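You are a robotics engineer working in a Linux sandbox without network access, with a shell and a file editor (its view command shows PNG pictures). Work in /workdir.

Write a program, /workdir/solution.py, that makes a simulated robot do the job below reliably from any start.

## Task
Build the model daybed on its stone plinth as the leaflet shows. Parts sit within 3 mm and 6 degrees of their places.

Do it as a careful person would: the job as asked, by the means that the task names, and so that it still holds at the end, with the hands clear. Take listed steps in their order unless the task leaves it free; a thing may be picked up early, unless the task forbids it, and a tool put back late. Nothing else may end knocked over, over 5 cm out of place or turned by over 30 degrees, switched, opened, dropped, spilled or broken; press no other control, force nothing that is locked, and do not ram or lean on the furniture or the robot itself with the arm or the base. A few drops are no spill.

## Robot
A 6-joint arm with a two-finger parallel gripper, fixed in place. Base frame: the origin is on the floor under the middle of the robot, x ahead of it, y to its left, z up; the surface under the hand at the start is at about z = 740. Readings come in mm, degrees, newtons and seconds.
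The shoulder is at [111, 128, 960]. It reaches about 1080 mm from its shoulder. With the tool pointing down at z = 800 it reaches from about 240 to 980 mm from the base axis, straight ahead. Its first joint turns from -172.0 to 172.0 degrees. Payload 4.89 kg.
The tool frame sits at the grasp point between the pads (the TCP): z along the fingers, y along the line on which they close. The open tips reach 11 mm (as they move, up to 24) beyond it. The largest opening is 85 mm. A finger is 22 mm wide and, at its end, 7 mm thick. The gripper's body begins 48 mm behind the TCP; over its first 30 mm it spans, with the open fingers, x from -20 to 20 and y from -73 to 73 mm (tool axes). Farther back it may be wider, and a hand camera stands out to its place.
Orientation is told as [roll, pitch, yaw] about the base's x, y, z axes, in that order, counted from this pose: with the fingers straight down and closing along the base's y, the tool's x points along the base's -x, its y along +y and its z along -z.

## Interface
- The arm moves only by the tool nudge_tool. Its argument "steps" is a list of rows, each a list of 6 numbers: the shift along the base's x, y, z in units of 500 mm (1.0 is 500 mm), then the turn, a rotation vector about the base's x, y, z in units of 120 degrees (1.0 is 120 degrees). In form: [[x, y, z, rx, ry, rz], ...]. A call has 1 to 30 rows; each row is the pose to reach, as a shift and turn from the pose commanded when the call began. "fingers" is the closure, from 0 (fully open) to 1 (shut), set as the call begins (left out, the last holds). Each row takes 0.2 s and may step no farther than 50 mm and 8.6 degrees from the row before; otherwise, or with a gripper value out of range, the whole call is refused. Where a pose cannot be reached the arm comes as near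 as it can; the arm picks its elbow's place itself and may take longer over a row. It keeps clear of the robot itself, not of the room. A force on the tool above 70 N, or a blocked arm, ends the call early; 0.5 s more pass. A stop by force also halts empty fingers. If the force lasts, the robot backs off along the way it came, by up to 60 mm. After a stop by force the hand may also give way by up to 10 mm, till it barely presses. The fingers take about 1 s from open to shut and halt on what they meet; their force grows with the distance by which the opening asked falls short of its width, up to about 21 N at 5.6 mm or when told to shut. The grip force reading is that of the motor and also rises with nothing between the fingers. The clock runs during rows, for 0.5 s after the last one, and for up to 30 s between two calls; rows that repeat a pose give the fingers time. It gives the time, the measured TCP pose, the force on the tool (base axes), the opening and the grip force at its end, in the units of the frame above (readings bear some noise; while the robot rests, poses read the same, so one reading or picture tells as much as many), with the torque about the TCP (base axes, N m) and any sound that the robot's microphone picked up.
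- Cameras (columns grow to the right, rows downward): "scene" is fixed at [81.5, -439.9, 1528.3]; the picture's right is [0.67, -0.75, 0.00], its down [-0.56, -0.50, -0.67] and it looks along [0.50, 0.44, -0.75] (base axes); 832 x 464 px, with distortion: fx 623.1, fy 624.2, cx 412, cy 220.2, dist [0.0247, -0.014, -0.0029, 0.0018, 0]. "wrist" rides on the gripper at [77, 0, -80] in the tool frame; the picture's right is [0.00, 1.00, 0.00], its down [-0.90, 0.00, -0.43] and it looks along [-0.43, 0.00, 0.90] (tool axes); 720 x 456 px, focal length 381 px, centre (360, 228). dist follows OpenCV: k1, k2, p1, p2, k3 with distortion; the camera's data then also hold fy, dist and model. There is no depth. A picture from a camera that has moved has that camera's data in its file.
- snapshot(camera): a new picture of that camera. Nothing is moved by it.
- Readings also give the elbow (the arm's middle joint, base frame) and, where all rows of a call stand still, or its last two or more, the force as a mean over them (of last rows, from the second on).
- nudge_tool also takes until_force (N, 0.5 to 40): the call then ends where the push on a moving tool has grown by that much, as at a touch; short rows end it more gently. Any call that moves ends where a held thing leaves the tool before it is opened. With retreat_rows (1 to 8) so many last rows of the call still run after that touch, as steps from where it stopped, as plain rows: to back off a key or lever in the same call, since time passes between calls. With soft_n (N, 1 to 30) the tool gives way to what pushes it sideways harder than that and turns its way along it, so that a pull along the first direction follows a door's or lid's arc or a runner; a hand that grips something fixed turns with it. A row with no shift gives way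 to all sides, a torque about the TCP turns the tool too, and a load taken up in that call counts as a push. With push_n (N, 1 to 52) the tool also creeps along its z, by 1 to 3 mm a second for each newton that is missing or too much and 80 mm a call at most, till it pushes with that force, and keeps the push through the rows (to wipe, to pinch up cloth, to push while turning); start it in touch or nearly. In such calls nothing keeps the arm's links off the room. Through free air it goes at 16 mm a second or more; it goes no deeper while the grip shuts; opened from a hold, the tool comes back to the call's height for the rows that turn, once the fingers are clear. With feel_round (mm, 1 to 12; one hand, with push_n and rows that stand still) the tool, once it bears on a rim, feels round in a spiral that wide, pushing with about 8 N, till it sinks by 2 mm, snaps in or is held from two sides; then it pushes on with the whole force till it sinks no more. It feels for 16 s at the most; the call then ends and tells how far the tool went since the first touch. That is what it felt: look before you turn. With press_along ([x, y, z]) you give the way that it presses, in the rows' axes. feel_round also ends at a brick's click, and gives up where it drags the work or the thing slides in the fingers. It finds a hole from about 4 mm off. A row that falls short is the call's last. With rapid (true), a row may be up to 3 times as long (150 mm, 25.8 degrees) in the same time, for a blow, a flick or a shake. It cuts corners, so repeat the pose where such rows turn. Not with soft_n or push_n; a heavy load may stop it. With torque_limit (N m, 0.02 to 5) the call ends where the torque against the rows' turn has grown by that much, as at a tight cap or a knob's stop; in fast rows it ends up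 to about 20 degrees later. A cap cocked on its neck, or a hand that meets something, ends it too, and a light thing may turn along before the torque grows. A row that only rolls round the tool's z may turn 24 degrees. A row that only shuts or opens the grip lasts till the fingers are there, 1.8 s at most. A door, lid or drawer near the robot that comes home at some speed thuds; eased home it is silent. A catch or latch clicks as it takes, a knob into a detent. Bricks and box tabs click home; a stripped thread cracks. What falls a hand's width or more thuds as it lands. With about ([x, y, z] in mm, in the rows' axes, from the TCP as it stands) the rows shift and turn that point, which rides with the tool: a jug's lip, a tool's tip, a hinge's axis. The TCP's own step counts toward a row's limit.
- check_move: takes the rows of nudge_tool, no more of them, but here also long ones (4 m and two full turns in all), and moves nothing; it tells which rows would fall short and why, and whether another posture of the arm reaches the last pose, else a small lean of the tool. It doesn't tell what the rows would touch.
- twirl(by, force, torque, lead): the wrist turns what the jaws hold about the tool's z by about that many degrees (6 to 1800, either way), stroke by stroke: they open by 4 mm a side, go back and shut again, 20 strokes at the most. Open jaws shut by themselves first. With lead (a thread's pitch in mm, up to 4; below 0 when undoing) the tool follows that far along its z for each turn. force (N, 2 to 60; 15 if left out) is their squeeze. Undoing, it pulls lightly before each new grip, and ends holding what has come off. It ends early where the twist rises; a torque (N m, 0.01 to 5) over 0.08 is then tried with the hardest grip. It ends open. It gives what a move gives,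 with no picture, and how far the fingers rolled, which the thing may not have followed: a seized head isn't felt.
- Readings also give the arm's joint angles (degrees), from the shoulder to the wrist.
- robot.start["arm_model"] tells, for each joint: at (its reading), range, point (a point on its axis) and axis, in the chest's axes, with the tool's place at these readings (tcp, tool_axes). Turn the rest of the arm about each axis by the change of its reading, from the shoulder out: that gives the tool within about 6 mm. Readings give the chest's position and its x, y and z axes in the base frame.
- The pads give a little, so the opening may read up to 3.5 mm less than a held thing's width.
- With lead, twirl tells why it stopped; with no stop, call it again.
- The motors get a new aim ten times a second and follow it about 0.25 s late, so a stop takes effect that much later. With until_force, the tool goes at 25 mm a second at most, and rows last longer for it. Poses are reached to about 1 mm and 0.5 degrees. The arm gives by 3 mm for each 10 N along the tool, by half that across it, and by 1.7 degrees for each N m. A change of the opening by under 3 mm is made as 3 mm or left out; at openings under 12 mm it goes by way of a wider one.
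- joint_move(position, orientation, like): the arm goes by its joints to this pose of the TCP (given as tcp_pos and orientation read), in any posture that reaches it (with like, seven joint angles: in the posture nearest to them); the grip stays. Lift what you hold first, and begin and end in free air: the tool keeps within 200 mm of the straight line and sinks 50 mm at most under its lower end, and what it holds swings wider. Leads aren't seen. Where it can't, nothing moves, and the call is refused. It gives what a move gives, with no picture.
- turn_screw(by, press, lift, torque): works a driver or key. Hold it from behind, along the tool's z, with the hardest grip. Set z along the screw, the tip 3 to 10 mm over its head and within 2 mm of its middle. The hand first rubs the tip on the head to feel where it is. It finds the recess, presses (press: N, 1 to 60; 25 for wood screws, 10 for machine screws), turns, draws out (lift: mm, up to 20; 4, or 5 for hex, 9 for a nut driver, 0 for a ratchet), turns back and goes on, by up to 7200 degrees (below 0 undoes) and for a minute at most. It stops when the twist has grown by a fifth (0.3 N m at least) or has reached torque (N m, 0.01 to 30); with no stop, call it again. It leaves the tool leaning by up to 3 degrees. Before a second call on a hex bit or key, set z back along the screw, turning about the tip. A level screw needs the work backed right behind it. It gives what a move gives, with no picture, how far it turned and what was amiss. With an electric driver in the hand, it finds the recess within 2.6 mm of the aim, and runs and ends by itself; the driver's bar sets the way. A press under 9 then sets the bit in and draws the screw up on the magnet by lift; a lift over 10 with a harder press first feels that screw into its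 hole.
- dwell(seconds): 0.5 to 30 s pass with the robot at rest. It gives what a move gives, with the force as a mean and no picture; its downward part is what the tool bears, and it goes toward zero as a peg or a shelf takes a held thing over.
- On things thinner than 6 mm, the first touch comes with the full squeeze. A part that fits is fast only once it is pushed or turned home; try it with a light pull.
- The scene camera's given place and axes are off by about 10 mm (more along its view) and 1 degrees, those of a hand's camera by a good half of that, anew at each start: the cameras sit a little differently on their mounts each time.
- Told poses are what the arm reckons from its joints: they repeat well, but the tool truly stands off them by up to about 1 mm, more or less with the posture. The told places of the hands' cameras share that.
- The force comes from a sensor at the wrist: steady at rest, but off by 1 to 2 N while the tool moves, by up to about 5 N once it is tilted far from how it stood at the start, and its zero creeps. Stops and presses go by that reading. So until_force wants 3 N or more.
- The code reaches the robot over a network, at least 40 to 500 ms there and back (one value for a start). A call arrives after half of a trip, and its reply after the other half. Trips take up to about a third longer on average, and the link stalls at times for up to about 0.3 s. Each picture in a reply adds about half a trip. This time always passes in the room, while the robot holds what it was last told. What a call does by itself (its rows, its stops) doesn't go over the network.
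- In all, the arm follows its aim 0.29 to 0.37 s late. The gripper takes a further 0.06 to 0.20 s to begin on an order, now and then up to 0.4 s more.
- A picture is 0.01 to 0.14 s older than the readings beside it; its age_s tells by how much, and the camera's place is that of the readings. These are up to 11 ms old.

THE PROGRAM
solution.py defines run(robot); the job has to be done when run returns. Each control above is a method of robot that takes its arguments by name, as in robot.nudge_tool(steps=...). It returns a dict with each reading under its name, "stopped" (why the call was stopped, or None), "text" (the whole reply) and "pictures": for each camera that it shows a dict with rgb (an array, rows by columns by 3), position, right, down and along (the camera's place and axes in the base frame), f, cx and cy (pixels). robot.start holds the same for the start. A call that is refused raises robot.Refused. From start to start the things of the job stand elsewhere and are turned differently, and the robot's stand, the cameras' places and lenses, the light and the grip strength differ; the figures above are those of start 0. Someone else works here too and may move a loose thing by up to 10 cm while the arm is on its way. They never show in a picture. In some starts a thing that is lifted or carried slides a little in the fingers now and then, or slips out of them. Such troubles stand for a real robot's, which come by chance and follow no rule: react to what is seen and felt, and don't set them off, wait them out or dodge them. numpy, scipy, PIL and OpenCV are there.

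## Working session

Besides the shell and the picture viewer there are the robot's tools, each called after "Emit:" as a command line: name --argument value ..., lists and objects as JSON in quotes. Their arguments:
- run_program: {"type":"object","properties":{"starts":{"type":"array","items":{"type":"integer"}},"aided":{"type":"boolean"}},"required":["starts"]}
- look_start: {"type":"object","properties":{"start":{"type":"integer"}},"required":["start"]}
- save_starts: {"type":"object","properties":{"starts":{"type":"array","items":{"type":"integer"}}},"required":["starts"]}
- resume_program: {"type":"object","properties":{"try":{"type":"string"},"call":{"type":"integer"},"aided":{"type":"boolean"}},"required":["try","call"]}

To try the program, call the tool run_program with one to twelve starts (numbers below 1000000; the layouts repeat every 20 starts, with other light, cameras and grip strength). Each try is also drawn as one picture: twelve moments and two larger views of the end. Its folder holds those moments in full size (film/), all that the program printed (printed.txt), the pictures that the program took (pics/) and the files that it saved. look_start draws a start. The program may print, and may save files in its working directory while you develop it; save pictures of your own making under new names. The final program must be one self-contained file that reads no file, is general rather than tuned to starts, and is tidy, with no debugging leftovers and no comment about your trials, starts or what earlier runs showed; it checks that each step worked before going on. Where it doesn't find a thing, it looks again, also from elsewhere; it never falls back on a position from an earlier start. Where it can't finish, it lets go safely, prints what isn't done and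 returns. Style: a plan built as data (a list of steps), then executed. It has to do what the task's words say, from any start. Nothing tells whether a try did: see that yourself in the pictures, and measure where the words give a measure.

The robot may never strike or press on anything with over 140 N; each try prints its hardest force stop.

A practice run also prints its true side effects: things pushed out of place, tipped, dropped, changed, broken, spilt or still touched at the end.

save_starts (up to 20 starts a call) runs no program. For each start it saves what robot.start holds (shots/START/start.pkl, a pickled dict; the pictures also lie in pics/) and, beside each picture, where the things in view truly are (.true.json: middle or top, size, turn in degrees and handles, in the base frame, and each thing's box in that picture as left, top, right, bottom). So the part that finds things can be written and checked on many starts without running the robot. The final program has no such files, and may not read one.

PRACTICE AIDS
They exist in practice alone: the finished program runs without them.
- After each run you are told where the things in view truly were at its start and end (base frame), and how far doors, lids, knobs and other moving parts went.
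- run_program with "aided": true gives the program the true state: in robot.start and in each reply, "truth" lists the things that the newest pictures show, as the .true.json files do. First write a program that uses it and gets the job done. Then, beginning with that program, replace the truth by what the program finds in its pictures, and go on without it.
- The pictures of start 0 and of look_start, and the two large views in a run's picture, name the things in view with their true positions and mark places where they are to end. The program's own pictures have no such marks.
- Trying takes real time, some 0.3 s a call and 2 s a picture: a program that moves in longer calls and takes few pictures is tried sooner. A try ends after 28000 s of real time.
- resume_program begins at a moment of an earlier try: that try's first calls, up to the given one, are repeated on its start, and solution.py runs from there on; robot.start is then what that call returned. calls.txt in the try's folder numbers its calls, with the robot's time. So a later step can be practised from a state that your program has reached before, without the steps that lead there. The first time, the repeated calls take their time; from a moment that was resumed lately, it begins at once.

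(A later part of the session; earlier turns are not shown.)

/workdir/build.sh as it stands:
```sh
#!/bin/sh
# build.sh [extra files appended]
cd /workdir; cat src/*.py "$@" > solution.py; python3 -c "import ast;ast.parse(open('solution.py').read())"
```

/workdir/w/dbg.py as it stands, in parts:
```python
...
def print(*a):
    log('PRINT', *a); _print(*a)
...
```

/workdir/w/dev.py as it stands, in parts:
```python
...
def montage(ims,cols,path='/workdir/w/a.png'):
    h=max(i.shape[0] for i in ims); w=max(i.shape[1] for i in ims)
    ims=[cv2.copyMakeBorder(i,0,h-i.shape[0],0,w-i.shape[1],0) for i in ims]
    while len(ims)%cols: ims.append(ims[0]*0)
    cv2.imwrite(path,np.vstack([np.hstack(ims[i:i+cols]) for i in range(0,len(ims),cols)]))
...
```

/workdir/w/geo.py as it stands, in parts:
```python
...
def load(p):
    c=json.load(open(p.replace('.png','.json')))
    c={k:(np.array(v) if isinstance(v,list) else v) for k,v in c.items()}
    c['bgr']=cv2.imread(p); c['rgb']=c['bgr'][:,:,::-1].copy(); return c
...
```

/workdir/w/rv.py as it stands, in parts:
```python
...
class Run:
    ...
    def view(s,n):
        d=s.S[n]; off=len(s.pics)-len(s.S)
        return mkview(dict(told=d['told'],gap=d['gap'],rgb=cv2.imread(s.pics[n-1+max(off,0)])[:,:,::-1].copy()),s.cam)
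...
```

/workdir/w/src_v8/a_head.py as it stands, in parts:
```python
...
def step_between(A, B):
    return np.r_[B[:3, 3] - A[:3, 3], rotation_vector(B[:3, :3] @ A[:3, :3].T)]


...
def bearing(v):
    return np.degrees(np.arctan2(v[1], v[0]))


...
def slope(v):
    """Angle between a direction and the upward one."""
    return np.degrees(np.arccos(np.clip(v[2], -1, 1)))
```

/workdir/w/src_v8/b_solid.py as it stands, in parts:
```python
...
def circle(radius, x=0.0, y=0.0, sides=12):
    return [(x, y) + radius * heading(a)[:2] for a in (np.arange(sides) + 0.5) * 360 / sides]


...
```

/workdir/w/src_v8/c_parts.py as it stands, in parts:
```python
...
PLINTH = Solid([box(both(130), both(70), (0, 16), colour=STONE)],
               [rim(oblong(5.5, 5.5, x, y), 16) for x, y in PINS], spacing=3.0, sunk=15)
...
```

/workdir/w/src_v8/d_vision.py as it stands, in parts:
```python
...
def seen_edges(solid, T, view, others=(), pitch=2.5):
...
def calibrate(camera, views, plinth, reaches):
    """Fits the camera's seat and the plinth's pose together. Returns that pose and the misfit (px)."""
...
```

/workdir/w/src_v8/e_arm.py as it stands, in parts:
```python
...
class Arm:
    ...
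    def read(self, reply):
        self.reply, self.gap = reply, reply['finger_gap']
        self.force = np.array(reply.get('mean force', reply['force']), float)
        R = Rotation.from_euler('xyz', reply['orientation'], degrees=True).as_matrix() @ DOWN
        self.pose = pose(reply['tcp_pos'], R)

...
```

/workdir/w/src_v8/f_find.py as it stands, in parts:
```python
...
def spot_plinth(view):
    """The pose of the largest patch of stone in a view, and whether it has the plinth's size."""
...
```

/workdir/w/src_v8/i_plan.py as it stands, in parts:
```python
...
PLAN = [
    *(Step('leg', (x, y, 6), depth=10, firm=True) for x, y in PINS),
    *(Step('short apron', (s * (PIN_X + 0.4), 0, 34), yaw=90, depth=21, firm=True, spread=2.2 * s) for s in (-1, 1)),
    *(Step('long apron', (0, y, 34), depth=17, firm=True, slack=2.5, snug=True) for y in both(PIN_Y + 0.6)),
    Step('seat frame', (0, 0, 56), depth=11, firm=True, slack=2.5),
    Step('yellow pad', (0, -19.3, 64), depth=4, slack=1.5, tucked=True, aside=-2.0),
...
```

View /workdir/w/a.png

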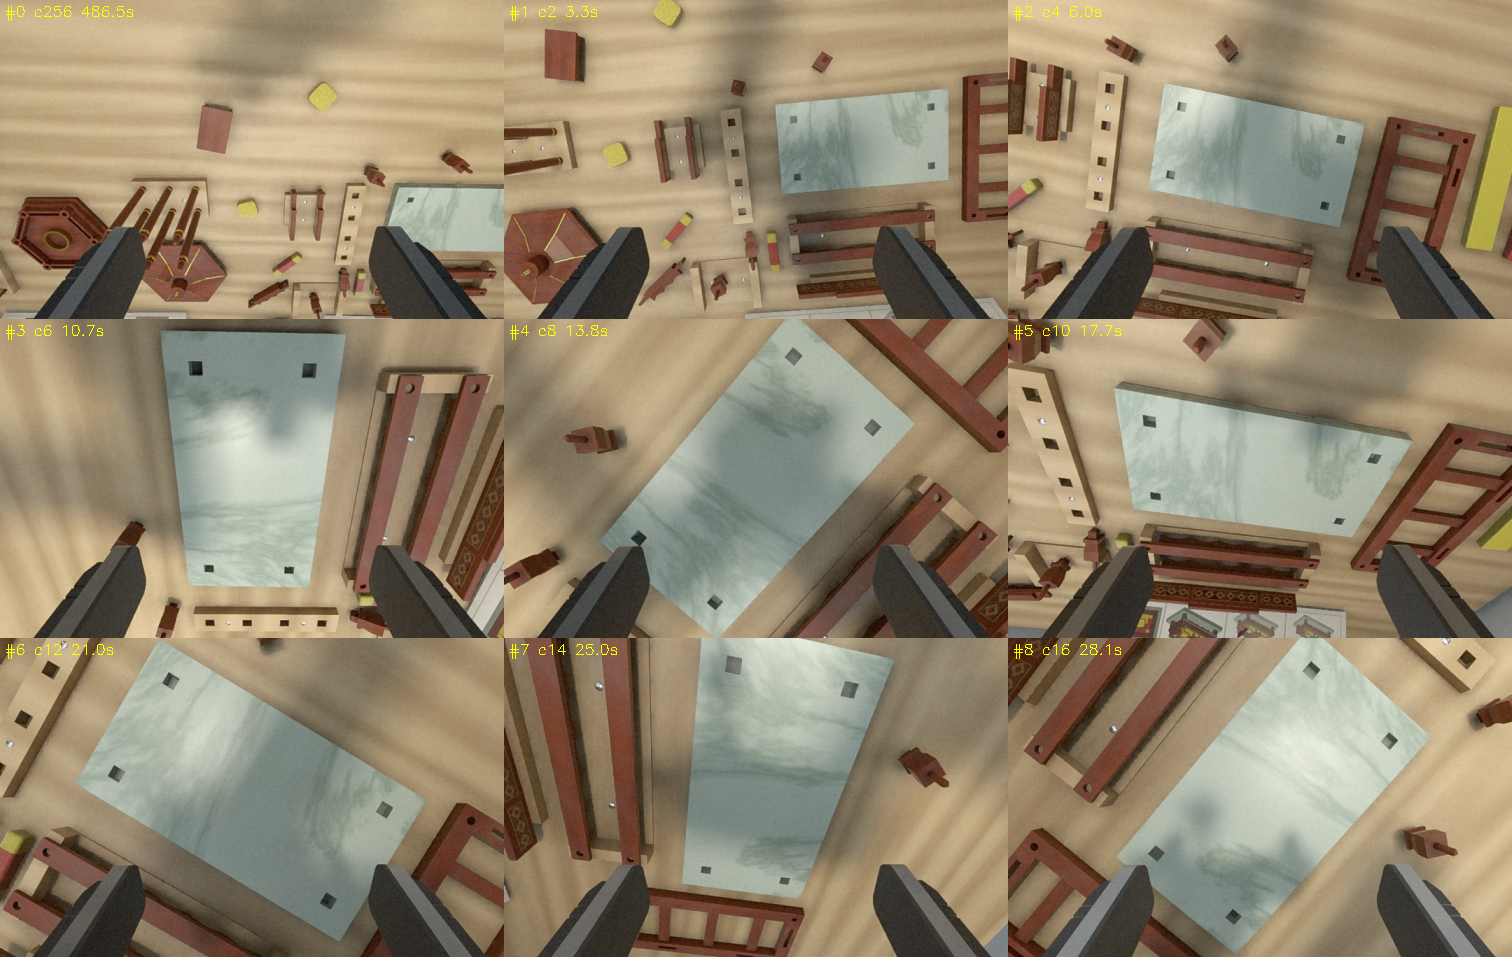

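```bash
cd /workdir && cat src/d_vision.py; grep -n "def spot_plinth" -B2 -A75 src/f_find.py
```

```text
# ---------------------------------------------------------------- the hand's shape

def tip_reach(gap):
    """How far the finger tips stand beyond the TCP at an opening."""
    return np.sqrt(57.5 ** 2 - (gap / 2 - 5.5) ** 2) - 33.0


@functools.cache
def finger_pieces(gap):
    h, e = gap / 2, tip_reach(gap)
    knuckle = (np.interp(gap, (0, 25, 55, 85), (48, 57, 58, 59.5)),
               np.interp(gap, (0, 25, 55, 85), (-61.5, -66.6, -75, -84)))

    def link(side, a, b, radius, half):
        ends = [p for end in (a, b) for p in circle(radius, *end, sides=6)]
        return Piece([(x, side * y, z) for x in both(half) for y, z in ends], PLAIN)

    pieces = []
    for side in (-1, 1):
        pieces += [box(both(11), (side * h, side * (h + 7)), (e - 38, e), colour=PLAIN),
                   box(both(9), (side * (h + 7), side * (h + 13.5)), (e - 40, e - 5), colour=PLAIN),
                   link(side, (h + 8, e - 45), (h + 24, e - 49), 7.5, 15),
                   link(side, (h + 24, e - 49), knuckle, 7.5, 15),
                   link(side, (h + 8, e - 45), (13, -80), 7.0, 19.5)]
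    return pieces


BODY = Solid([stack((oblong(22, 24), -46), (oblong(22, 44), -83), (oblong(35, 44), -96)),
              stack((circle(51), -96), (circle(51), -290)),
              box((60, 106), both(21), (-116, -70)), box((-56, 70), both(18), (-122, -78))])


@functools.cache
def hand_skin(gap, spacing=2.0):
    """Points on the hand in the tool frame, closest at the finger tips."""
    pieces = finger_pieces(gap)
    tips, links = pieces[:2] + pieces[5:7], pieces[2:5] + pieces[7:]
    return np.vstack([Solid(tips).skin(spacing), Solid(links).skin(spacing + 4),
                      BODY.skin(spacing + 8)]).astype(np.float32)


# ---------------------------------------------------------------- pictures

MOUNT = pose((77, 0, -80), turn(Z, 90) @ turn(X, -25.46))


def chroma(rgb):
    smooth = cv2.GaussianBlur(rgb.astype(np.float32), (0, 0), 0.8) + 4
    log = np.log(smooth)
    return log[..., 0] - log[..., 1], log[..., 1] - log[..., 2], smooth[..., 0]


def table_chroma(rgb):
    """The table's tint in a picture: it stands for the camera's colour cast."""
    a, b, red = chroma(rgb)
    like = (a > 0.08) & (a < 0.42) & (b > 0.18) & (b < 0.5) & (b > 0.85 * a) & (red > 60)
    return (np.median(a[like]), np.median(b[like])) if like.sum() > 2000 else (0.22, 0.32)


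def ramp(value, low, high):
    return np.clip((value - low) / (high - low), 0, 1)


def packed(image, dtype):
    """An image of shares from 0 to 1 as whole numbers, which take less memory."""
    return np.round(image * np.iinfo(dtype).max).astype(dtype)


def unpacked(image):
    return image / np.float32(np.iinfo(image.dtype).max)


class Camera:
    """What is known of the hand camera: its true seat relative to the told one, and its tint."""

    def __init__(self, tint):
        self.seat, self.tint = np.eye(4), tint


class View:
    """A picture with its place, sorted into the colours of the kit."""

    distrust = 0.5  # of an outline that has its own colour beyond it

    def __init__(self, picture, camera, gap):
        axes = np.array([picture['right'], picture['down'], picture['along']]).T
        self.told = pose(picture['position'], Rotation.from_matrix(axes).as_matrix())
        self.camera, self.gap, self.f, rgb = camera, gap, picture['f'], picture['rgb']
        self.rgb = rgb  #DBG
        self.centre = np.array([picture['cx'], picture['cy']]) - 0.5
        self.size = np.array(rgb.shape[1::-1])
        self.smooth = packed(cv2.GaussianBlur(rgb / np.float32(255), (0, 0), 0.6), np.uint16)
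        a, b, red = chroma(rgb)
        a, b = a - camera.tint[0], b - camera.tint[1]
        self.colours = packed(cv2.merge([
            ramp(a - 0.6 * b, 0.09, 0.2) * ramp(a, -0.02, 0.05),
            ramp(0.6 * b - a, 0.14, 0.24) * ramp(b, 0.08, 0.16),
            ramp(-a, 0.12, 0.18) * ramp(0.6 * b - a, 0.02, 0.06) * ramp(-b, 0, 0.1) * ramp(red, 25, 40),
            ramp(-a, 0.06, 0.11) * ramp(-b, 0.14, 0.2)]), np.uint8)
        self.mask_hand()

    @property
    def place(self):
        return self.told @ self.camera.seat

    @property
    def tool(self):
        return self.told @ inverse(MOUNT)

    def crowded(self):
        """This view, for a thing that is seen against others of its colour."""
        view = copy.copy(self)
        view.distrust = 0.0
        return view

    def project(self, points):
        T = self.place
        local = (points - T[:3, 3]) @ T[:3, :3]
        depth = np.maximum(local[:, 2], 1.0)
        return local[:, :2] / depth[:, None] * self.f + self.centre, local[:, 2]

    def blot(self, image, pieces, T, margin):
        """Zeroes the image where the pieces show, and a margin (px) around."""
        for piece in pieces:
            uv, depth = self.project(carry(T, piece.corners))
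            if depth.min() > 5:
                outline = cv2.convexHull(np.round(np.clip(uv, -3000, 3000) * 8).astype(np.int32))
                cv2.fillConvexPoly(image, outline, 0, shift=3)
                cv2.polylines(image, [outline], True, 0, 2 * margin, shift=3)

    def mask_hand(self):
        free = np.pad(np.ones(self.size[::-1] - 6, np.uint8), 3)
        self.blot(free, finger_pieces(round(self.gap)), self.tool, 5)
        self.free = 255 * free

    def shows(self, uv):
        u, v = np.clip(np.round(uv), 0, self.size - 1).astype(int).T
        return self.free[v, u] > 0

    def unmasked(self, *channels):
        """Some of the colours, and last the mask, where the hand doesn't hide them."""
        return cv2.merge([self.colours[..., channel] & self.free for channel in channels] + [self.free])


# ---------------------------------------------------------------- fitting models to pictures

CHANNEL = np.array([0, 0, 1, 2, -1])


@dataclass
class Edges:
    """The edge samples of a solid that a view shows; the normals of an outline point outward."""
    points: np.ndarray
    uv: np.ndarray
    normal: np.ndarray
    outline: np.ndarray
    rim: np.ndarray
    channel: np.ndarray


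def seen_edges(solid, T, view, others=(), pitch=2.5):
    eye = view.place[:3, 3]
    local_eye = carry(inverse(T), eye)
    points, tangents, rounded, rims = solid.edge_samples()
    stride = max(1, int(pitch * np.linalg.norm(local_eye - solid.middle) / view.f / solid.spacing))
    index = np.arange(0, len(points), stride)
    uv, depth = view.project(carry(T, points[index]))
    index = index[view.shows(uv) & (depth > 20)]
    across = np.cross(tangents[index], unit(local_eye - points[index]))
    index = index[np.linalg.norm(across, axis=1) > 0.3]
    if len(index) < 4:
        return None
    index = index[~solid.hits(points[index], local_eye).any(0)]
    for other, place in others:
        if len(index):
            back = inverse(place)
            index = index[~other.hits(carry(back @ T, points[index]), carry(back, eye)).any(0)]
    if len(index) < 4:
        return None
    p = points[index]
    across = unit(np.cross(tangents[index], local_eye - p))
    ahead, behind = (solid.hits(p + s * across, local_eye, through=True) for s in (0.25, -0.25))
    outline = (ahead.any(0) != behind.any(0)) & ~rims[index]
    across[ahead.any(0) & outline] *= -1
    channel = CHANNEL[solid.colours[(ahead | behind).argmax(0)]]
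    world = carry(T, p)
    uv = view.project(world)[0]
    run = unit(view.project(carry(T, p + 0.2 * tangents[index]))[0] - uv)
    normal = np.c_[-run[:, 1], run[:, 0]]
    normal *= np.sign(((view.project(carry(T, p + 0.2 * across))[0] - uv) * normal).sum(1))[:, None]
    keep = outline | ~rounded[index]
    return Edges(world[keep], uv[keep], normal[keep], outline[keep], rims[index][keep], channel[keep])


def profiles(image, edges, steps):
    grid = (edges.uv[:, None] + steps[None, :, None] * edges.normal[:, None]).astype(np.float32)
    return unpacked(cv2.remap(image, grid[..., 0], grid[..., 1], cv2.INTER_LINEAR, borderMode=cv2.BORDER_REPLICATE))


def match_edges(edges, view, reach):
    """How far along its normal each sample finds an edge in the picture, and how clear that is."""
    pace = 0.5 if reach < 6 else 1.0
    pad = int(2 / pace)
    n = int(np.ceil(reach / pace))
    steps = np.arange(-n - pad, n + pad + 1) * pace
    rows = np.arange(len(edges.uv))
    shade = 255 * profiles(view.smooth, edges, steps)
    k = int(1 / pace)
    change = np.linalg.norm(shade[:, 2 * k:] - shade[:, :-2 * k], axis=2)
    change = change[:, pad - k - 1:change.shape[1] - (pad - k - 1)]
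    level = np.linalg.norm(shade[:, 2 * pad:] + shade[:, :-2 * pad], axis=2) / 2
    before, here, after = change[:, :-2], change[:, 1:-1], change[:, 2:]
    contrast = here / (level + 40)
    clear = (here >= before) * (here > after) * ramp(contrast, 0.03, 0.14)
    own = profiles(view.colours, edges, steps)[rows, :, np.maximum(edges.channel, 0)]
    inside, outside = own[:, :-2 * pad], own[:, 2 * pad:]
    coloured = (edges.outline & (edges.channel >= 0))[:, None]
    if reach < 6:
        clear *= np.where(coloured, (0.25 + 0.75 * inside) * (1 - view.distrust * outside), 0.6)
    else:
        clear *= np.where(coloured, inside * (1 - outside), 0.3 * edges.rim[:, None])
    steps = steps[pad:-pad]
    best = (clear * (1 + contrast) * np.exp(-(steps / reach) ** 2)).argmax(1)
    a, b, c = before[rows, best], here[rows, best], after[rows, best]
    found = steps[best] + pace * np.clip(0.5 * (a - c) / np.minimum(a - 2 * b + c, -1e-6), -0.5, 0.5)
    return found, clear[rows, best] * view.shows(edges.uv + found[:, None] * edges.normal)


def pull(edges, view):
    """How each sample's place along its normal changes as its point moves (px per mm)."""
    T = view.place
    local = (edges.points - T[:3, 3]) @ T[:3, :3]
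    scaled = edges.normal * view.f / local[:, 2:]
    return np.c_[scaled, -(scaled * local[:, :2]).sum(1) / local[:, 2]] @ T[:3, :3].T


def solve(J, found, weight, scale, prior, wanted):
    """A robust least-squares step; the prior pulls it toward the wanted one."""
    step = np.zeros(J.shape[1])
    for width in (2.0, 1.4, 1.0, 1.0):
        w = weight / (1 + ((found - J @ step) / (width * scale)) ** 2) ** 2
        information = (J * w[:, None]).T @ J
        step = np.linalg.solve(information + prior, J.T @ (w * found) + prior @ wanted)
    return step, information


def stiffness(shift, angle):
    """The prior for spreads along (mm) and about (degrees) the three axes."""
    return np.diag(1 / np.r_[np.ones(3) * shift, np.radians(np.ones(3) * angle)] ** 2)


FREE, UNTILTED = stiffness(15, 20), stiffness(15, (0.01, 0.01, 20))
SLIDING = stiffness((15, 15, 0.3), (0.01, 0.01, 10))
SEATED = stiffness((4, 4, 1), (1, 1, 5))
COARSE, FINE = (10, 8, 6, 4, 3), (4, 3, 2, 2)


def alone(solid):
    return [(solid, np.eye(4))]


def group_edges(group, T, view, others, pitch=2.5):
    """The edges that a view shows of solids that are fixed to one another."""
    placed = [(solid, T @ local) for solid, local in group]
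    found = [seen_edges(*member, view, [*others, *(m for m in placed if m is not member)], pitch)
             for member in placed]
    found = [vars(edges).values() for edges in found if edges is not None and len(edges.uv)]
    return Edges(*map(np.concatenate, zip(*found))) if found else None


def fit(group, T, views, prior, reaches, others=()):
    """Moves a group of solids till their edges lie on those in the views."""
    anchor = T
    for reach in reaches:
        rows = []
        for view in views:
            edges = group_edges(group, T, view, others, max(2.5, 0.6 * reach))
            if edges is not None:
                g = pull(edges, view)
                found, clear = match_edges(edges, view, reach)
                rows.append((np.c_[g, np.cross(edges.points - T[:3, 3], g)], found,
                             clear * min(1, 60 / len(clear))))
        if not rows:
            break
        J, found, weight = (np.concatenate(column) for column in zip(*rows))
        step, _ = solve(J, found, weight * 3 / reach, 0.45 * reach, prior, step_between(T, anchor))
        T = stepped(T, step)
    return T


def likeness(group, T, views, others=()):
    """How well the views bear out a pose: near 1 if its outline is found all round."""
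    found, total = 0.0, 1e-6
    for view in views:
        edges = group_edges(group, T, view, others)
        if edges is not None:
            offset, clear = match_edges(edges, view, 2)
            clear = clear * ramp(-np.abs(offset), -2.0, -0.6)
            outer = edges.outline & (edges.channel >= 0)
            found += clear[outer].sum() + 0.5 * (clear[~outer] / 0.6 - 0.4).sum()
            total += outer.sum() + 0.15 * (~outer).sum()
    return found / total


def refit(group, poses, views, prior, others=()):
    """The likeliest pose near some given ones, and its likeness; a fit near the first one is favoured."""
    tried = [fit(group, poses[0], views, prior, FINE, others)]
    tried += [fit(group, T, views, prior, COARSE + FINE, others) for T in poses]
    scores = np.array([likeness(group, T, views, others) for T in tried])
    best = np.argmax(scores + 0.03 * (np.arange(len(tried)) == 0))
    return tried[best], scores[best]


def calibrate(camera, views, plinth, reaches):
    """Fits the camera's seat and the plinth's pose together. Returns that pose and the misfit (px)."""
    prior = np.diag(np.r_[np.diag(stiffness(30, (0.3, 0.3, 30))), np.diag(stiffness(10, 2))])
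    for reach in reaches:
        rows = []
        for view in views:
            edges = seen_edges(PLINTH, plinth, view)
            if edges is not None:
                C, g = view.place, pull(edges, view)
                own, local = g @ C[:3, :3], carry(inverse(C), edges.points)
                J = np.c_[g, np.cross(edges.points - plinth[:3, 3], g), -own, -np.cross(local, own)]
                rows.append((J, *match_edges(edges, view, reach)))
        J, found, weight = (np.concatenate(column) for column in zip(*rows))
        step, _ = solve(J, found, weight * 2 / reach ** 2, 0.45 * reach, prior, np.zeros(12))
        plinth = stepped(plinth, step[:6])
        camera.seat = camera.seat @ pose(step[6:9], rotation(step[9:]))
        for view in views:
            view.mask_hand()
    return plinth, np.sqrt(np.average((found - J @ step) ** 2, weights=weight + 1e-9))


84-
85-
86:def spot_plinth(view):
87-    """The pose of the largest patch of stone in a view, and whether it has the plinth's size."""
88-    grid = Grid((-200, -900), (1000, 700), 2.5)
89-    stone = grid.warp(view, view.unmasked(2), TABLE + 14)[..., 0] > 0.5
90-    stone = cv2.morphologyEx(stone.astype(np.uint8), cv2.MORPH_OPEN, np.ones((5, 5), np.uint8))
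91-    count, labels, stats, _ = cv2.connectedComponentsWithStats(stone)
92-    found = []
93-    for label in range(1, count):
94-        points = grid.points(*np.nonzero(labels == label))[:, :2].astype(np.float32)
95-        (x, y), size, angle = cv2.minAreaRect(points)
96-        share = stats[label, cv2.CC_STAT_AREA] * grid.cell ** 2 / (260 * 140)
97-        if share > 0.15 and max(size) < 310 and min(size) < 190 and 250 < np.hypot(x, y) < 950:
98-            whole = abs(max(size) - 262) < 22 and abs(min(size) - 142) < 18
99-            found.append((share, pose((x, y, TABLE), turn(Z, angle + 90 * (size[1] > size[0]))), whole))
100-    return max(found, key=lambda f: f[0])[1:] if found else (None, False)
101-
102-
103-def by_veins(plinth, views):
104-    """The plinth's pose, turned so that x points to its more veined half."""
105-    grid, veins = Grid((-50, -55), (50, 55), 1.0), 0.0
106-    points = carry(plinth, grid.points(*np.indices(grid.shape), 16)).reshape(-1, 3)
107-    for view in views:
108-        uv = view.project(points)[0]
109-        red = 255 * unpacked(view.smooth[..., 0])
110-        shade = np.log(ndimage.map_coordinates(red, uv.T[::-1], order=1) + 5).reshape(grid.shape)
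111-        shown = ndimage.minimum_filter(view.shows(uv).reshape(grid.shape), 15)
112-        veins = veins + shown * (ndimage.gaussian_filter(shade, 1) - ndimage.gaussian_filter(shade, 3))
113-    behind, ahead = (half.mean() for half in np.array_split(np.abs(veins), 2, axis=1))
114-    if DEBUG: print('veins', round(ahead / behind, 2))  #DBG
115-    return plinth @ pose(R=turn(Z, 180 * (behind > ahead)))
116-
117-
118-class Hull:
119-    """Where a set of views shows red or yellow that no known thing accounts for."""
120-
121-    def __init__(self, views, known):
122-        self.views = views
123-        self.images = [view.unmasked(0, 1) for view in views]
124-        for solid, T in known:
125-            self.explain(solid, T)
126-
127-    def explain(self, solid, T):
128-        for view, image in zip(self.views, self.images):
129-            view.blot(image, solid.pieces, T, 2)
130-
131-    def slice(self, grid, z, fewest=2):
132-        """Red and yellow at a height: near 1 where all views agree."""
133-        total = sum(grid.warp(view, image, z) for view, image in zip(self.views, self.images))
134-        return (total[..., :2] / np.maximum(total[..., 2:], fewest - 0.1)) ** 3
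135-
136-
137-def outline_kernels(solid, R, cell):
138-    """For each colour, a kernel that answers to the solid's outline as seen from above."""
139-    grid = around(np.zeros(2), cell * np.ceil((solid.radius + 10) / cell), cell / 2)
140-    T = resting(solid, R, (0, 0))
141-    channels = CHANNEL[solid.colours]
142-    masks = {c: grid.relief([(Solid([p for p, k in zip(solid.pieces, channels) if k == c]), T)]) > TABLE + 1
143-             for c in set(channels)}
144-    whole = np.any(list(masks.values()), axis=0).astype(np.uint8)
145-    ring = cv2.dilate(whole, disc(7 / grid.cell)) - cv2.dilate(whole, disc(1.5 / grid.cell))
146-    return {c: np.float32(mask / whole.sum() - 0.7 * ring / ring.sum()) for c, mask in masks.items()}
147-
148-
149-def guesses(kind, hull, grid, allowed):
150-    """Rough poses of a kind's parts, the likeliest first, grouped by the place that they account for."""
151-    solid, peaks = kind.solid, []
152-    for R in kind.rests:
153-        z = TABLE + min(0.7 * np.ptp(solid.corners @ R[2]), 30)
154-        colours = np.maximum(hull.slice(grid, z), hull.slice(grid, z + 9)) * allowed[..., None]
155-        kernels = outline_kernels(solid, R, grid.cell)
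156-        size = len(next(iter(kernels.values())))
157-        reach = np.hypot(*np.ptp(solid.corners @ R[:2].T, axis=0)) / 2
158-        yaws = np.linspace(0, 180, int(np.pi * reach / 5) + 1, endpoint=False)
159-        best, best_yaw = np.zeros(grid.shape, np.float32), np.zeros(grid.shape)
160-        for yaw in yaws:
161-            M = cv2.getRotationMatrix2D((size // 2,) * 2, -yaw, 1)
```

```bash
cd /workdir && grep -h "misfit" runs/0[3-6]*/log.txt | awk '{for(i=1;i<=NF;i++) if($i=="misfit") print $(i+1)}' | sort -n | uniq -c | tr '\n' ';'; echo; grep -h "refined" runs/0[3-6]*/log.txt | awk '{print $NF}' | sort -n | uniq -c | tr '\n' ';'; cat > /tmp/stop1.py <<'E'

del PLAN[1:]
TRIES = 2
E
./build.sh w/dbg.py /tmp/stop1.py
```

```text
      4 0.18;      5 0.19;     10 0.20;     18 0.21;     11 0.22;     19 0.23;     18 0.24;      8 0.25;      8 0.26;      6 0.27;      2 0.28;     13 0.29;      6 0.30;      3 0.31;      1 0.32;      1 0.36;      1 0.39;
      1 0.21;      3 0.22;      3 0.23;      6 0.24;      6 0.25;      9 0.26;      1 0.27;      2 0.28;      3 0.29;      5 0.30;      1 0.31;      1 0.33;      1 0.34;      1 0.37;
```

Emit:
run_program --starts '[204]'

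```text
start 204: the program ran to its end; ended at 61 s after 33 calls; force stops 0; side effects: none; picture: runs/063_start204/film.png
truly, at the start (base frame, mm): stone plinth middle [576.0, 97.0, 748.0], turned -91.0 degrees; model leg middle [475.0, -84.0, 770.0], turned -109.0 degrees; model leg middle [452.0, 41.0, 770.0], turned -37.0 degrees; model leg middle [781.0, -151.0, 773.0], turned -158.0 degrees; model leg middle [732.0, -94.0, 757.0], turned 2.0 degrees; short apron middle [778.0, -248.0, 749.0], turned 129.0 degrees; long apron middle [700.0, 83.0, 756.0], turned -90.0 degrees; short apron middle [876.0, -246.0, 751.0], turned -81.0 degrees; long apron middle [750.0, 83.0, 756.0], turned -90.0 degrees; seat frame middle [609.0, 314.0, 746.0], turned -1.0 degrees; yellow model pad middle [550.0, 416.0, 746.0], turned 3.0 degrees; red model pad middle [558.0, 485.0, 746.0], turned -1.0 degrees; model backrest middle [805.0, 83.0, 764.0], turned -90.0 degrees; model armrest middle [555.0, -166.0, 760.0], turned 0.0 degrees; model armrest middle [555.0, -212.0, 760.0], turned 0.0 degrees; model bolster middle [742.0, -58.0, 747.0], turned -89.0 degrees
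truly, at the end (base frame, mm): stone plinth middle [576.0, 97.0, 748.0], turned -91.0 degrees; model leg middle [475.0, -84.0, 770.0], turned -109.0 degrees; model leg middle [452.0, 41.0, 770.0], turned -37.0 degrees; model leg middle [781.0, -151.0, 773.0], turned -158.0 degrees; model leg middle [732.0, -94.0, 757.0], turned 2.0 degrees; short apron middle [778.0, -248.0, 749.0], turned 129.0 degrees; long apron middle [700.0, 83.0, 756.0], turned -90.0 degrees; short apron middle [876.0, -246.0, 751.0], turned -81.0 degrees; long apron middle [750.0, 83.0, 756.0], turned -90.0 degrees; seat frame middle [609.0, 314.0, 746.0], turned -1.0 degrees; yellow model pad middle [550.0, 416.0, 746.0], turned 3.0 degrees; red model pad middle [558.0, 485.0, 746.0], turned -1.0 degrees; model backrest middle [805.0, 83.0, 764.0], turned -90.0 degrees; model armrest middle [555.0, -166.0, 760.0], turned 0.0 degrees; model armrest middle [555.0, -212.0, 760.0], turned 0.0 degrees; model bolster middle [742.0, -58.0, 747.0], turned -89.0 degrees
Trying again: the pictures of the plinth disagree
Trying again: the pictures of the plinth disagree
Giving up: the pictures of the plinth disagree. Not put in: leg
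```

```bash
cd /workdir && cat runs/063_start204/log.txt; cat w/rv.py; cat w/dbg.py; cat src/e_arm.py; grep -h "^ *[0-9.]* #[0-9]* plinth" runs/06[01]*/log.txt
```

```text
  27.6 #008 plinth [578.19  96.75 740.4 ] 87.48 misfit 0.70 seat [ 0.48 -0.57 16.21]
  27.6 #008 PRINT Trying again: the pictures of the plinth disagree
  58.2 #016 plinth [578.26  96.58 740.42] 87.66 misfit 0.80 seat [ 0.79 -0.82 16.21]
  58.2 #016 PRINT Trying again: the pictures of the plinth disagree
  58.2 #016 PRINT Giving up: the pictures of the plinth disagree. Not put in: leg
  60.6 #016 END cpu 3.80 rss 154
exec(open('/workdir/w/dev.py').read())
class Run:
    def __init__(s,name):
        s.dir='/workdir/runs/'+name; s.S={}
        f=open(s.dir+'/state.pkl','rb')
        while True:
            try: d=pickle.load(f); s.S[d['n']]=d
            except Exception: break
        s.pics=sorted(glob.glob(s.dir+'/pics/*_wrist.png'),key=lambda p:int(os.path.basename(p).split('_')[0]))
        s.cam=Camera(s.S[1]['tint']); s.cam.seat=s.S[max(s.S)]['seat']
    def view(s,n):
        d=s.S[n]; off=len(s.pics)-len(s.S)
        return mkview(dict(told=d['told'],gap=d['gap'],rgb=cv2.imread(s.pics[n-1+max(off,0)])[:,:,::-1].copy()),s.cam)
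    def things(s,n): return [Thing(KINDS[k],T,None if b is None else PLAN[b]) for k,T,b in s.S[n]['things']]
    def room(s,n):
        d=s.S[n]; r=Room(d['plinth']); r.bench=S=d['bench']; r.things=s.things(n)
        r.holders=[(h,S) for h in HOLDERS]; r.clutter=[(WALLS,S),(OTHER_KIT,S),(LEAFLET,S@pose((-50,50,0)))]
        return r
    def img(s,n,draw=True,crop=None,k=1):
        v=s.view(n); d=s.S[n]; im=cv2.resize(gam(v.rgb[:,:,::-1]),None,fx=k,fy=k,interpolation=cv2.INTER_CUBIC)
        items=[t.placed for t in s.things(n)]+([(PLINTH,d['plinth'])] if d['plinth'] is not None else [])
        if d['held']:
            nm,H=d['held'][:2]; T=v.tool@H
            c=[i for i,t in enumerate(s.things(n)) if t.kind.name==nm and not t.built]
            items=[(KINDS[nm].solid,T)]+[it for i,it in enumerate(items) if not(i in c and np.linalg.norm(it[1][:3,3]-T[:3,3])<30)]
        for i,it in enumerate(items if draw else []):
            e=seen_edges(*it,v,[o for o in items if o is not it],4/k)
            if e is not None:
                for p in e.uv: cv2.circle(im,tuple(int(round(((a+.5)*k-.5)*16)) for a in p),12,(255,255,0) if d['held'] and i==0 else (0,255,0),-1,cv2.LINE_AA,4)
        if crop: im=im[crop[1]*k:crop[3]*k,crop[0]*k:crop[2]*k].copy()
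        cv2.putText(im,'#%d'%n,(3,14),0,.5,(255,255,255))
        return im
if __name__=='__main__':
    import argparse
    a=argparse.ArgumentParser(); a.add_argument('run'); a.add_argument('n',type=int,nargs='+'); a.add_argument('-c',type=int,nargs=4); a.add_argument('-k',type=int,default=1); a.add_argument('-w',type=int,default=2); a.add_argument('-p',action='store_true')
    a=a.parse_args(); R=Run(a.run)
    montage([R.img(n,not a.p,a.c,a.k) for n in a.n],a.w)


import pickle, time  #DBG
np.set_printoptions(precision=2, suppress=True, linewidth=200)
_LOG = open('log.txt', 'w')
_T = [0.0, 0]
def _fmt(a):
    if isinstance(a, (float, np.floating)): return '%.2f' % a
    if isinstance(a, tuple): return '(' + ' '.join(map(_fmt, a)) + ')'
    return str(a)
def log(*a):
    _LOG.write('%6.1f #%03d ' % tuple(_T) + ' '.join(map(_fmt, a)) + '\n'); _LOG.flush()
def describe(m):
    a, b = m.thing.pose @ m.grip.tool, m.goal @ m.grip.tool
    tip = m.grip.tool[:3, 3] + tip_reach(m.grip.width) * m.grip.tool[:3, 2]
    return f"from {m.thing.middle.round()} cost {m.cost:.1f} w{m.grip.width:.0f} tip{tip.round().astype(int).tolist()} tilt {slope(-a[:3,2]):.0f}/{slope(-b[:3,2]):.0f} gaps {m.take_gap}/{m.leave_gap} drop {m.drop}"
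_read, _look, _print = Arm.read, Arm.look, print
_STATE = open('state.pkl', 'wb')
_B = []
def _r(self, reply):
    _T[0] = reply['t']; _read(self, reply)
    if reply.get('stopped') and 'grown' not in reply['stopped'] and 'touch' not in reply['stopped']: log('  !stopped', reply['stopped'][:150])
    if reply.get('sound') : log('  !sound', reply['sound'])
def _l(self):
    v = _look(self); _T[1] += 1
    b = _B[0]; room = b.room
    pickle.dump(dict(n=_T[1], t=_T[0], told=v.told, gap=v.gap, seat=self.camera.seat, tint=self.camera.tint, pose=self.pose, plinth=room.plinth, bench=room.bench,
                     things=[(t.kind.name, t.pose, PLAN.index(t.built) if t.built else None) for t in room.things],
                     held=b.hands.move and (b.hands.move.thing.kind.name, b.hands.hold, b.hands.move.grip.width, b.hands.move.goal)), _STATE); _STATE.flush()
    return v
Arm.read, Arm.look = _r, _l
def print(*a):
    log('PRINT', *a); _print(*a)
def run(robot):
    _B.append(Builder(robot)); _B[0].build(); log('END cpu', time.process_time(), 'rss', __import__('resource').getrusage(0).ru_maxrss // 1024)
_TRUTH = []
_ainit = Arm.__init__
def _ai(self, robot):
    class Spy:
        def __getattr__(s, name): return getattr(robot, name)
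        def snapshot(s, **k):
            r = robot.snapshot(**k); t = r.get('truth')
            if t: _TRUTH.append(t['things'] if isinstance(t, dict) else t)
            return r
    _ainit(self, Spy())
Arm.__init__ = _ai
_stock = Eyes.take_stock
def _ts(self, views, *a):
    t0 = time.process_time(); _stock(self, views, *a)
    if len(views) > 10: log('  rss', __import__('resource').getrusage(0).ru_maxrss // 1024)
    if time.process_time() - t0 > 15: log('  slow stock', time.process_time() - t0)
    seen = {tuple(t['centre']): t for L in _TRUTH[-len(views):] for t in L if 'centre' in t and 'plinth' not in t['name']}
    for c, t in seen.items():
        mine = [th for th in self.room.things if th.kind.name.split()[-1] in t['name'] and (th.kind.name.split()[0] in t['name'] or 'table' in t['name'])]
        th = min(mine, key=lambda th: np.linalg.norm(th.middle - c), default=None)
        if th is None or np.linalg.norm(th.middle - c) > 3 or abs(slope(th.pose[:3, 2]) - t['tilt']) > 8:
            log('  TRUTH', t['name'], np.array(c), t['yaw'], 'tilt', t['tilt'], 'mine', th and (th.middle.round(), round(slope(th.pose[:3, 2]))))
Eyes.take_stock = _ts
# ---------------------------------------------------------------- the arm

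GIVE = 0.3  # mm that the arm gives for each newton


class Trouble(Exception):
    """Something did not go as planned; the step may be tried again."""


class Kinematics:
    """Joint angles of the arm, elbow up, for stacks of tool poses."""

    def __init__(self, start):
        model = start['arm_model']
        points = np.array(model['point']) + start['chest position']
        self.base = points[0]
        side = np.array(model['axis'][1])

        def in_plane(v):
            return np.linalg.norm(v - side * (v @ side))

        self.upper, self.fore = in_plane(points[3] - points[1]), in_plane(points[4] - points[3])
        self.offset = (points[5] - points[0]) @ side
        to_tcp = np.array(model['tcp']) + start['chest position'] - points[5]
        self.wrist, self.hand = abs(to_tcp @ model['axis'][5]), abs(to_tcp @ model['axis'][6])

    def solve(self, poses):
        """Angles (swing, shoulder, elbow, pitch, bend, roll) and the middles of the wrist's links."""
        x, z = poses[:, :3, 0], poses[:, :3, 2]
        centre = poses[:, :3, 3] - self.hand * z
        c = centre - self.base
        flat = np.maximum(np.hypot(c[:, 0], c[:, 1]), self.offset + 1)
        swing = np.arctan2(c[:, 1], c[:, 0]) - np.arcsin(self.offset / flat)
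        out = np.c_[np.cos(swing), np.sin(swing), 0 * swing]
        side = np.cross(Z, out)
        u = unit(np.cross(z, side))
        w = c - self.wrist * u
        r, h = (w * out).sum(1), w[:, 2]
        cosine = (r ** 2 + h ** 2 - self.upper ** 2 - self.fore ** 2) / (2 * self.upper * self.fore)
        elbow = np.arccos(np.clip(cosine, -1, 1))
        shoulder = np.arctan2(r, h) - np.arctan2(self.fore * np.sin(elbow),
                                                 self.upper + self.fore * np.cos(elbow))
        pitch = shoulder + elbow + np.pi / 2 - np.arctan2((u * out).sum(1), u[:, 2])
        bend = np.arccos(np.clip((z * side).sum(1), -1, 1))
        roll = np.arctan2(-(x * np.cross(z, u)).sum(1), -(x * u).sum(1))
        second = centre - self.wrist * u
        links = np.stack([centre, second, second - (self.offset - 7) * side], axis=1)
        return np.degrees(np.c_[swing, shoulder, elbow, pitch, bend, roll]), links, r

    def reaches(self, poses, chart, spare=1.0):
        """Can the arm take these poses, clear of itself and the room? A goal wants something to spare."""
        q, links, out = self.solve(poses)
        swing, _, elbow, pitch, bend, roll = q.T
        folded = np.abs(pitch - 88)
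        return ((elbow > 5 + 12 * spare) & (elbow < 156 - 6 * spare) & (out > 100 + 10 * spare)
                & (folded < 143 - 5 * spare) & (np.abs(roll) < 173 - 4 * spare) & (np.abs(swing) < 107 - 3 * spare)
                & (bend > 18 + 4 * spare) & (bend < 143 - 4 * spare - 14 * ramp(folded, 60, 110))
                & (chart.over(links, 60).min(1) > 68 + 10 * spare))


def leaning(axis):
    """The shortest turn from straight down to this tool axis."""
    normal = np.cross(-Z, axis)
    return rotation(unit(normal) * np.arctan2(np.linalg.norm(normal), -axis[2]))


def yaw_of(T):
    return bearing((leaning(T[:3, 2]).T @ T[:3, :3] @ DOWN)[:, 0])


def upright(p, yaw, tilt=0.0):
    """A tool pose whose camera looks toward the yaw; a tilt leans the fingers that way too."""
    return pose(p, turn(Z, yaw) @ turn(Y, -tilt) @ DOWN)


def straight(A, B, pace=46.0, swing=7.8):
    step = step_between(A, B)
    n = int(np.ceil(max(np.linalg.norm(step[:3]) / pace, np.degrees(np.linalg.norm(step[3:])) / swing, 1)))
    return [stepped(A, step * (i + 1) / n) for i in range(n)]


class Arm:
    """Sends poses to the robot and keeps its last readings."""

    def __init__(self, robot):
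        self.robot, self.kin = robot, Kinematics(robot.start)
        self.read(robot.start)
        self.aim, self.opening = self.pose, self.gap
        self.camera = Camera(table_chroma(robot.start['pictures']['wrist']['rgb']))
        self.biases = []

    def read(self, reply):
        self.reply, self.gap = reply, reply['finger_gap']
        self.force = np.array(reply.get('mean force', reply['force']), float)
        R = Rotation.from_euler('xyz', reply['orientation'], degrees=True).as_matrix() @ DOWN
        self.pose = pose(reply['tcp_pos'], R)

    def follow(self, poses, opening=None, **options):
        """Goes through the poses. False if a call was stopped or fell short."""
        if opening is not None:
            self.opening = float(np.clip(opening, 0, 85.3))
            options['fingers'] = 1 - self.opening / 85.3
        for first in range(0, len(poses), 30):
            batch = poses[first:first + 30]
            steps = [step_between(self.aim, T) for T in batch]
            rows = [[*map(float, s[:3] / 500), *map(float, np.degrees(s[3:]) / 120)] for s in steps]
            self.read(self.robot.nudge_tool(steps=rows, **options))
            self.aim = batch[-1]
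            distance, angle = apart(self.pose, self.aim)
            if self.reply['stopped'] or distance > 4 + GIVE * np.linalg.norm(self.force) or angle > 2:
                if 'until_force' not in options: log('  !short', distance, angle, self.reply['text'][-200:])  #DBG
                self.aim = self.pose
                return False
        return True

    def line(self, T, pace=46.0, rest=0, **options):
        return self.follow(straight(self.aim, T, pace) + [T] * rest, **options)

    def swing(self, A, B):
        """Poses on an arc round the robot from A to B; the wrist rolls the way that its joint allows."""
        rolls = self.kin.solve(np.array([A, B]))[0]
        first, last = yaw_of(A), yaw_of(B)
        last += 360 * np.round((first + np.diff(rolls[:, 0] - rolls[:, 5])[0] - last) / 360)
        lean = np.degrees(np.arccos(np.clip(A[:3, 2] @ B[:3, 2], -1, 1)))
        a, b = (np.array([np.hypot(*T[:2, 3]), bearing(T[:3, 3]), T[2, 3]]) for T in (A, B))
        length = np.linalg.norm((b - a) * (1, np.radians(max(a[0], b[0])), 1))
        n = int(np.ceil(max(length / 46, np.hypot(last - first, 1.2 * lean) / 7.0, 1)))
        poses = []
        for t in np.arange(1, n + 1) / n:
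            axis, (radius, angle, height) = unit(A[:3, 2] * (1 - t) + B[:3, 2] * t), a + t * (b - a)
            poses.append(pose(radius * heading(angle) + height * Z,
                              leaning(axis) @ turn(Z, first + t * (last - first)) @ DOWN))
        return [T for pair in zip([A] + poses, poses) for T in straight(*pair, 48, 8.3)]

    def look(self):
        """A picture from the hand. Its told place is brought into the frame of the tool's readings."""
        view = View(self.robot.snapshot(camera='wrist')['pictures']['wrist'], self.camera, self.gap)
        bias = view.tool[:3, 3] - self.pose[:3, 3]
        self.biases.append(bias)
        view.told = shifted(view.told, -(bias + np.mean(self.biases[-25:], axis=0)) / 2)
        view.mask_hand()
        return view


def aimed(point, distance, azimuth, elevation, seat=np.eye(4)):
    """The tool pose at which the camera looks at a point."""
    T = upright((0, 0, 0), azimuth, 90 - elevation - 25.46)
    camera = T @ MOUNT @ seat
    return shifted(T, point - distance * camera[:3, 2] - camera[:3, 3])


  24.3 #008 plinth [595.45 139.08 739.8 ] 25.86 misfit 0.26 seat [ 3.65  6.45 -2.36]
  24.8 #008 plinth [594.99 138.71 739.68] 25.92 misfit 0.23 seat [0.36 1.68 4.29]
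  23.2 #008 plinth [595.48 138.92 739.74] 25.84 misfit 0.31 seat [ 5.25 -5.27 -8.  ]
  26.6 #008 plinth [626.03 185.75 740.24] 88.07 misfit 0.19 seat [1.53 2.98 7.11]
  23.3 #008 plinth [575.99  96.13 739.68] 88.89 misfit 0.23 seat [-4.55  2.28 -0.86]
  25.0 #008 plinth [681.45 -12.08 739.66] 90.43 misfit 0.23 seat [-4.   -7.14  6.39]
  23.6 #008 plinth [674.76 146.69 739.74] 88.39 misfit 0.22 seat [-1.39 -2.62  1.36]
  23.5 #008 plinth [ 506.65 -461.31  739.29] 44.91 misfit 0.25 seat [ 0.87 -0.61  2.91]
  23.7 #008 plinth [684.71  33.08 739.58] 90.12 misfit 0.29 seat [-5.25 -0.07  6.87]
  24.1 #008 plinth [518.13 143.33 740.2 ] 177.77 misfit 0.29 seat [2.21 1.14 1.97]
  23.1 #008 plinth [ 466.29 -364.7   739.59] 115.58 misfit 0.27 seat [-4.59  3.41  6.87]
```

```bash
cd /workdir && cat > w/t70.py <<'E'
exec(open('/workdir/w/rv.py').read().split("if __name__")[0])
R=Run('063_start204')
print(json.load(open(R.pics[3][:-3]+'json')))
R.cam.seat=np.eye(4)
views=[R.view(n) for n in range(2,9)]
P0,_=spot_plinth(views[0]); print(P0[:3,3],bearing(P0[:3,0]))
P=P0
for reaches in [(20, 14, 10, 8, 4, 3, 2, 2),(4,3,2,2),(4,3,2,2),(10,8,4,3,2,2),(10,8,4,3,2,2)]:
    P,m=calibrate(R.cam,views,P,reaches)
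    print(P[:3,3],bearing(P[:3,0]),slope(P[:3,2]),m,step_between(np.eye(4),R.cam.seat)*(1,1,1,57,57,57))
    if reaches[0]==20:
        ims=[]
        for v in views[:6]:
            im=v.rgb[:,:,::-1].copy(); e=seen_edges(PLINTH,P,v,(),6)
            for p in e.uv: cv2.circle(im,tuple(int(round(a*16)) for a in p),14,(0,0,255),-1,cv2.LINE_AA,4)
            ims.append(im)
        montage(ims,2)
E
python3 w/t70.py
```

```text
{'position': [582.4, 216.0, 998.9], 'right': [1.0, -0.003, 0.0041], 'down': [-0.0044, -0.9082, 0.4187], 'along': [0.0024, -0.4187, -0.9082], 'f': 380.8, 'cx': 360.0, 'cy': 228.0, 'age_s': 0.041}
[581.7  103.13 740.  ] 88.36341857910156
[578.19  96.75 740.4 ] 87.47688053358594 0.5900357411819263 0.7028397769433107 [ 0.48 -0.57 16.21  0.55 -0.78  1.34]
[578.19  96.75 740.4 ] 87.4795066636684 0.5900694122842246 0.7036852898717211 [ 0.48 -0.58 16.21  0.55 -0.78  1.34]
[578.19  96.75 740.41] 87.47913994960851 0.5927219410416306 0.7042110290971211 [ 0.49 -0.58 16.21  0.55 -0.78  1.34]
[578.19  96.75 740.41] 87.48006725756444 0.5907712075938847 0.7026750325424643 [ 0.48 -0.58 16.21  0.55 -0.78  1.34]
[578.19  96.75 740.41] 87.48015935357499 0.590944593414154 0.7025268541777466 [ 0.48 -0.58 16.21  0.55 -0.78  1.34]
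```

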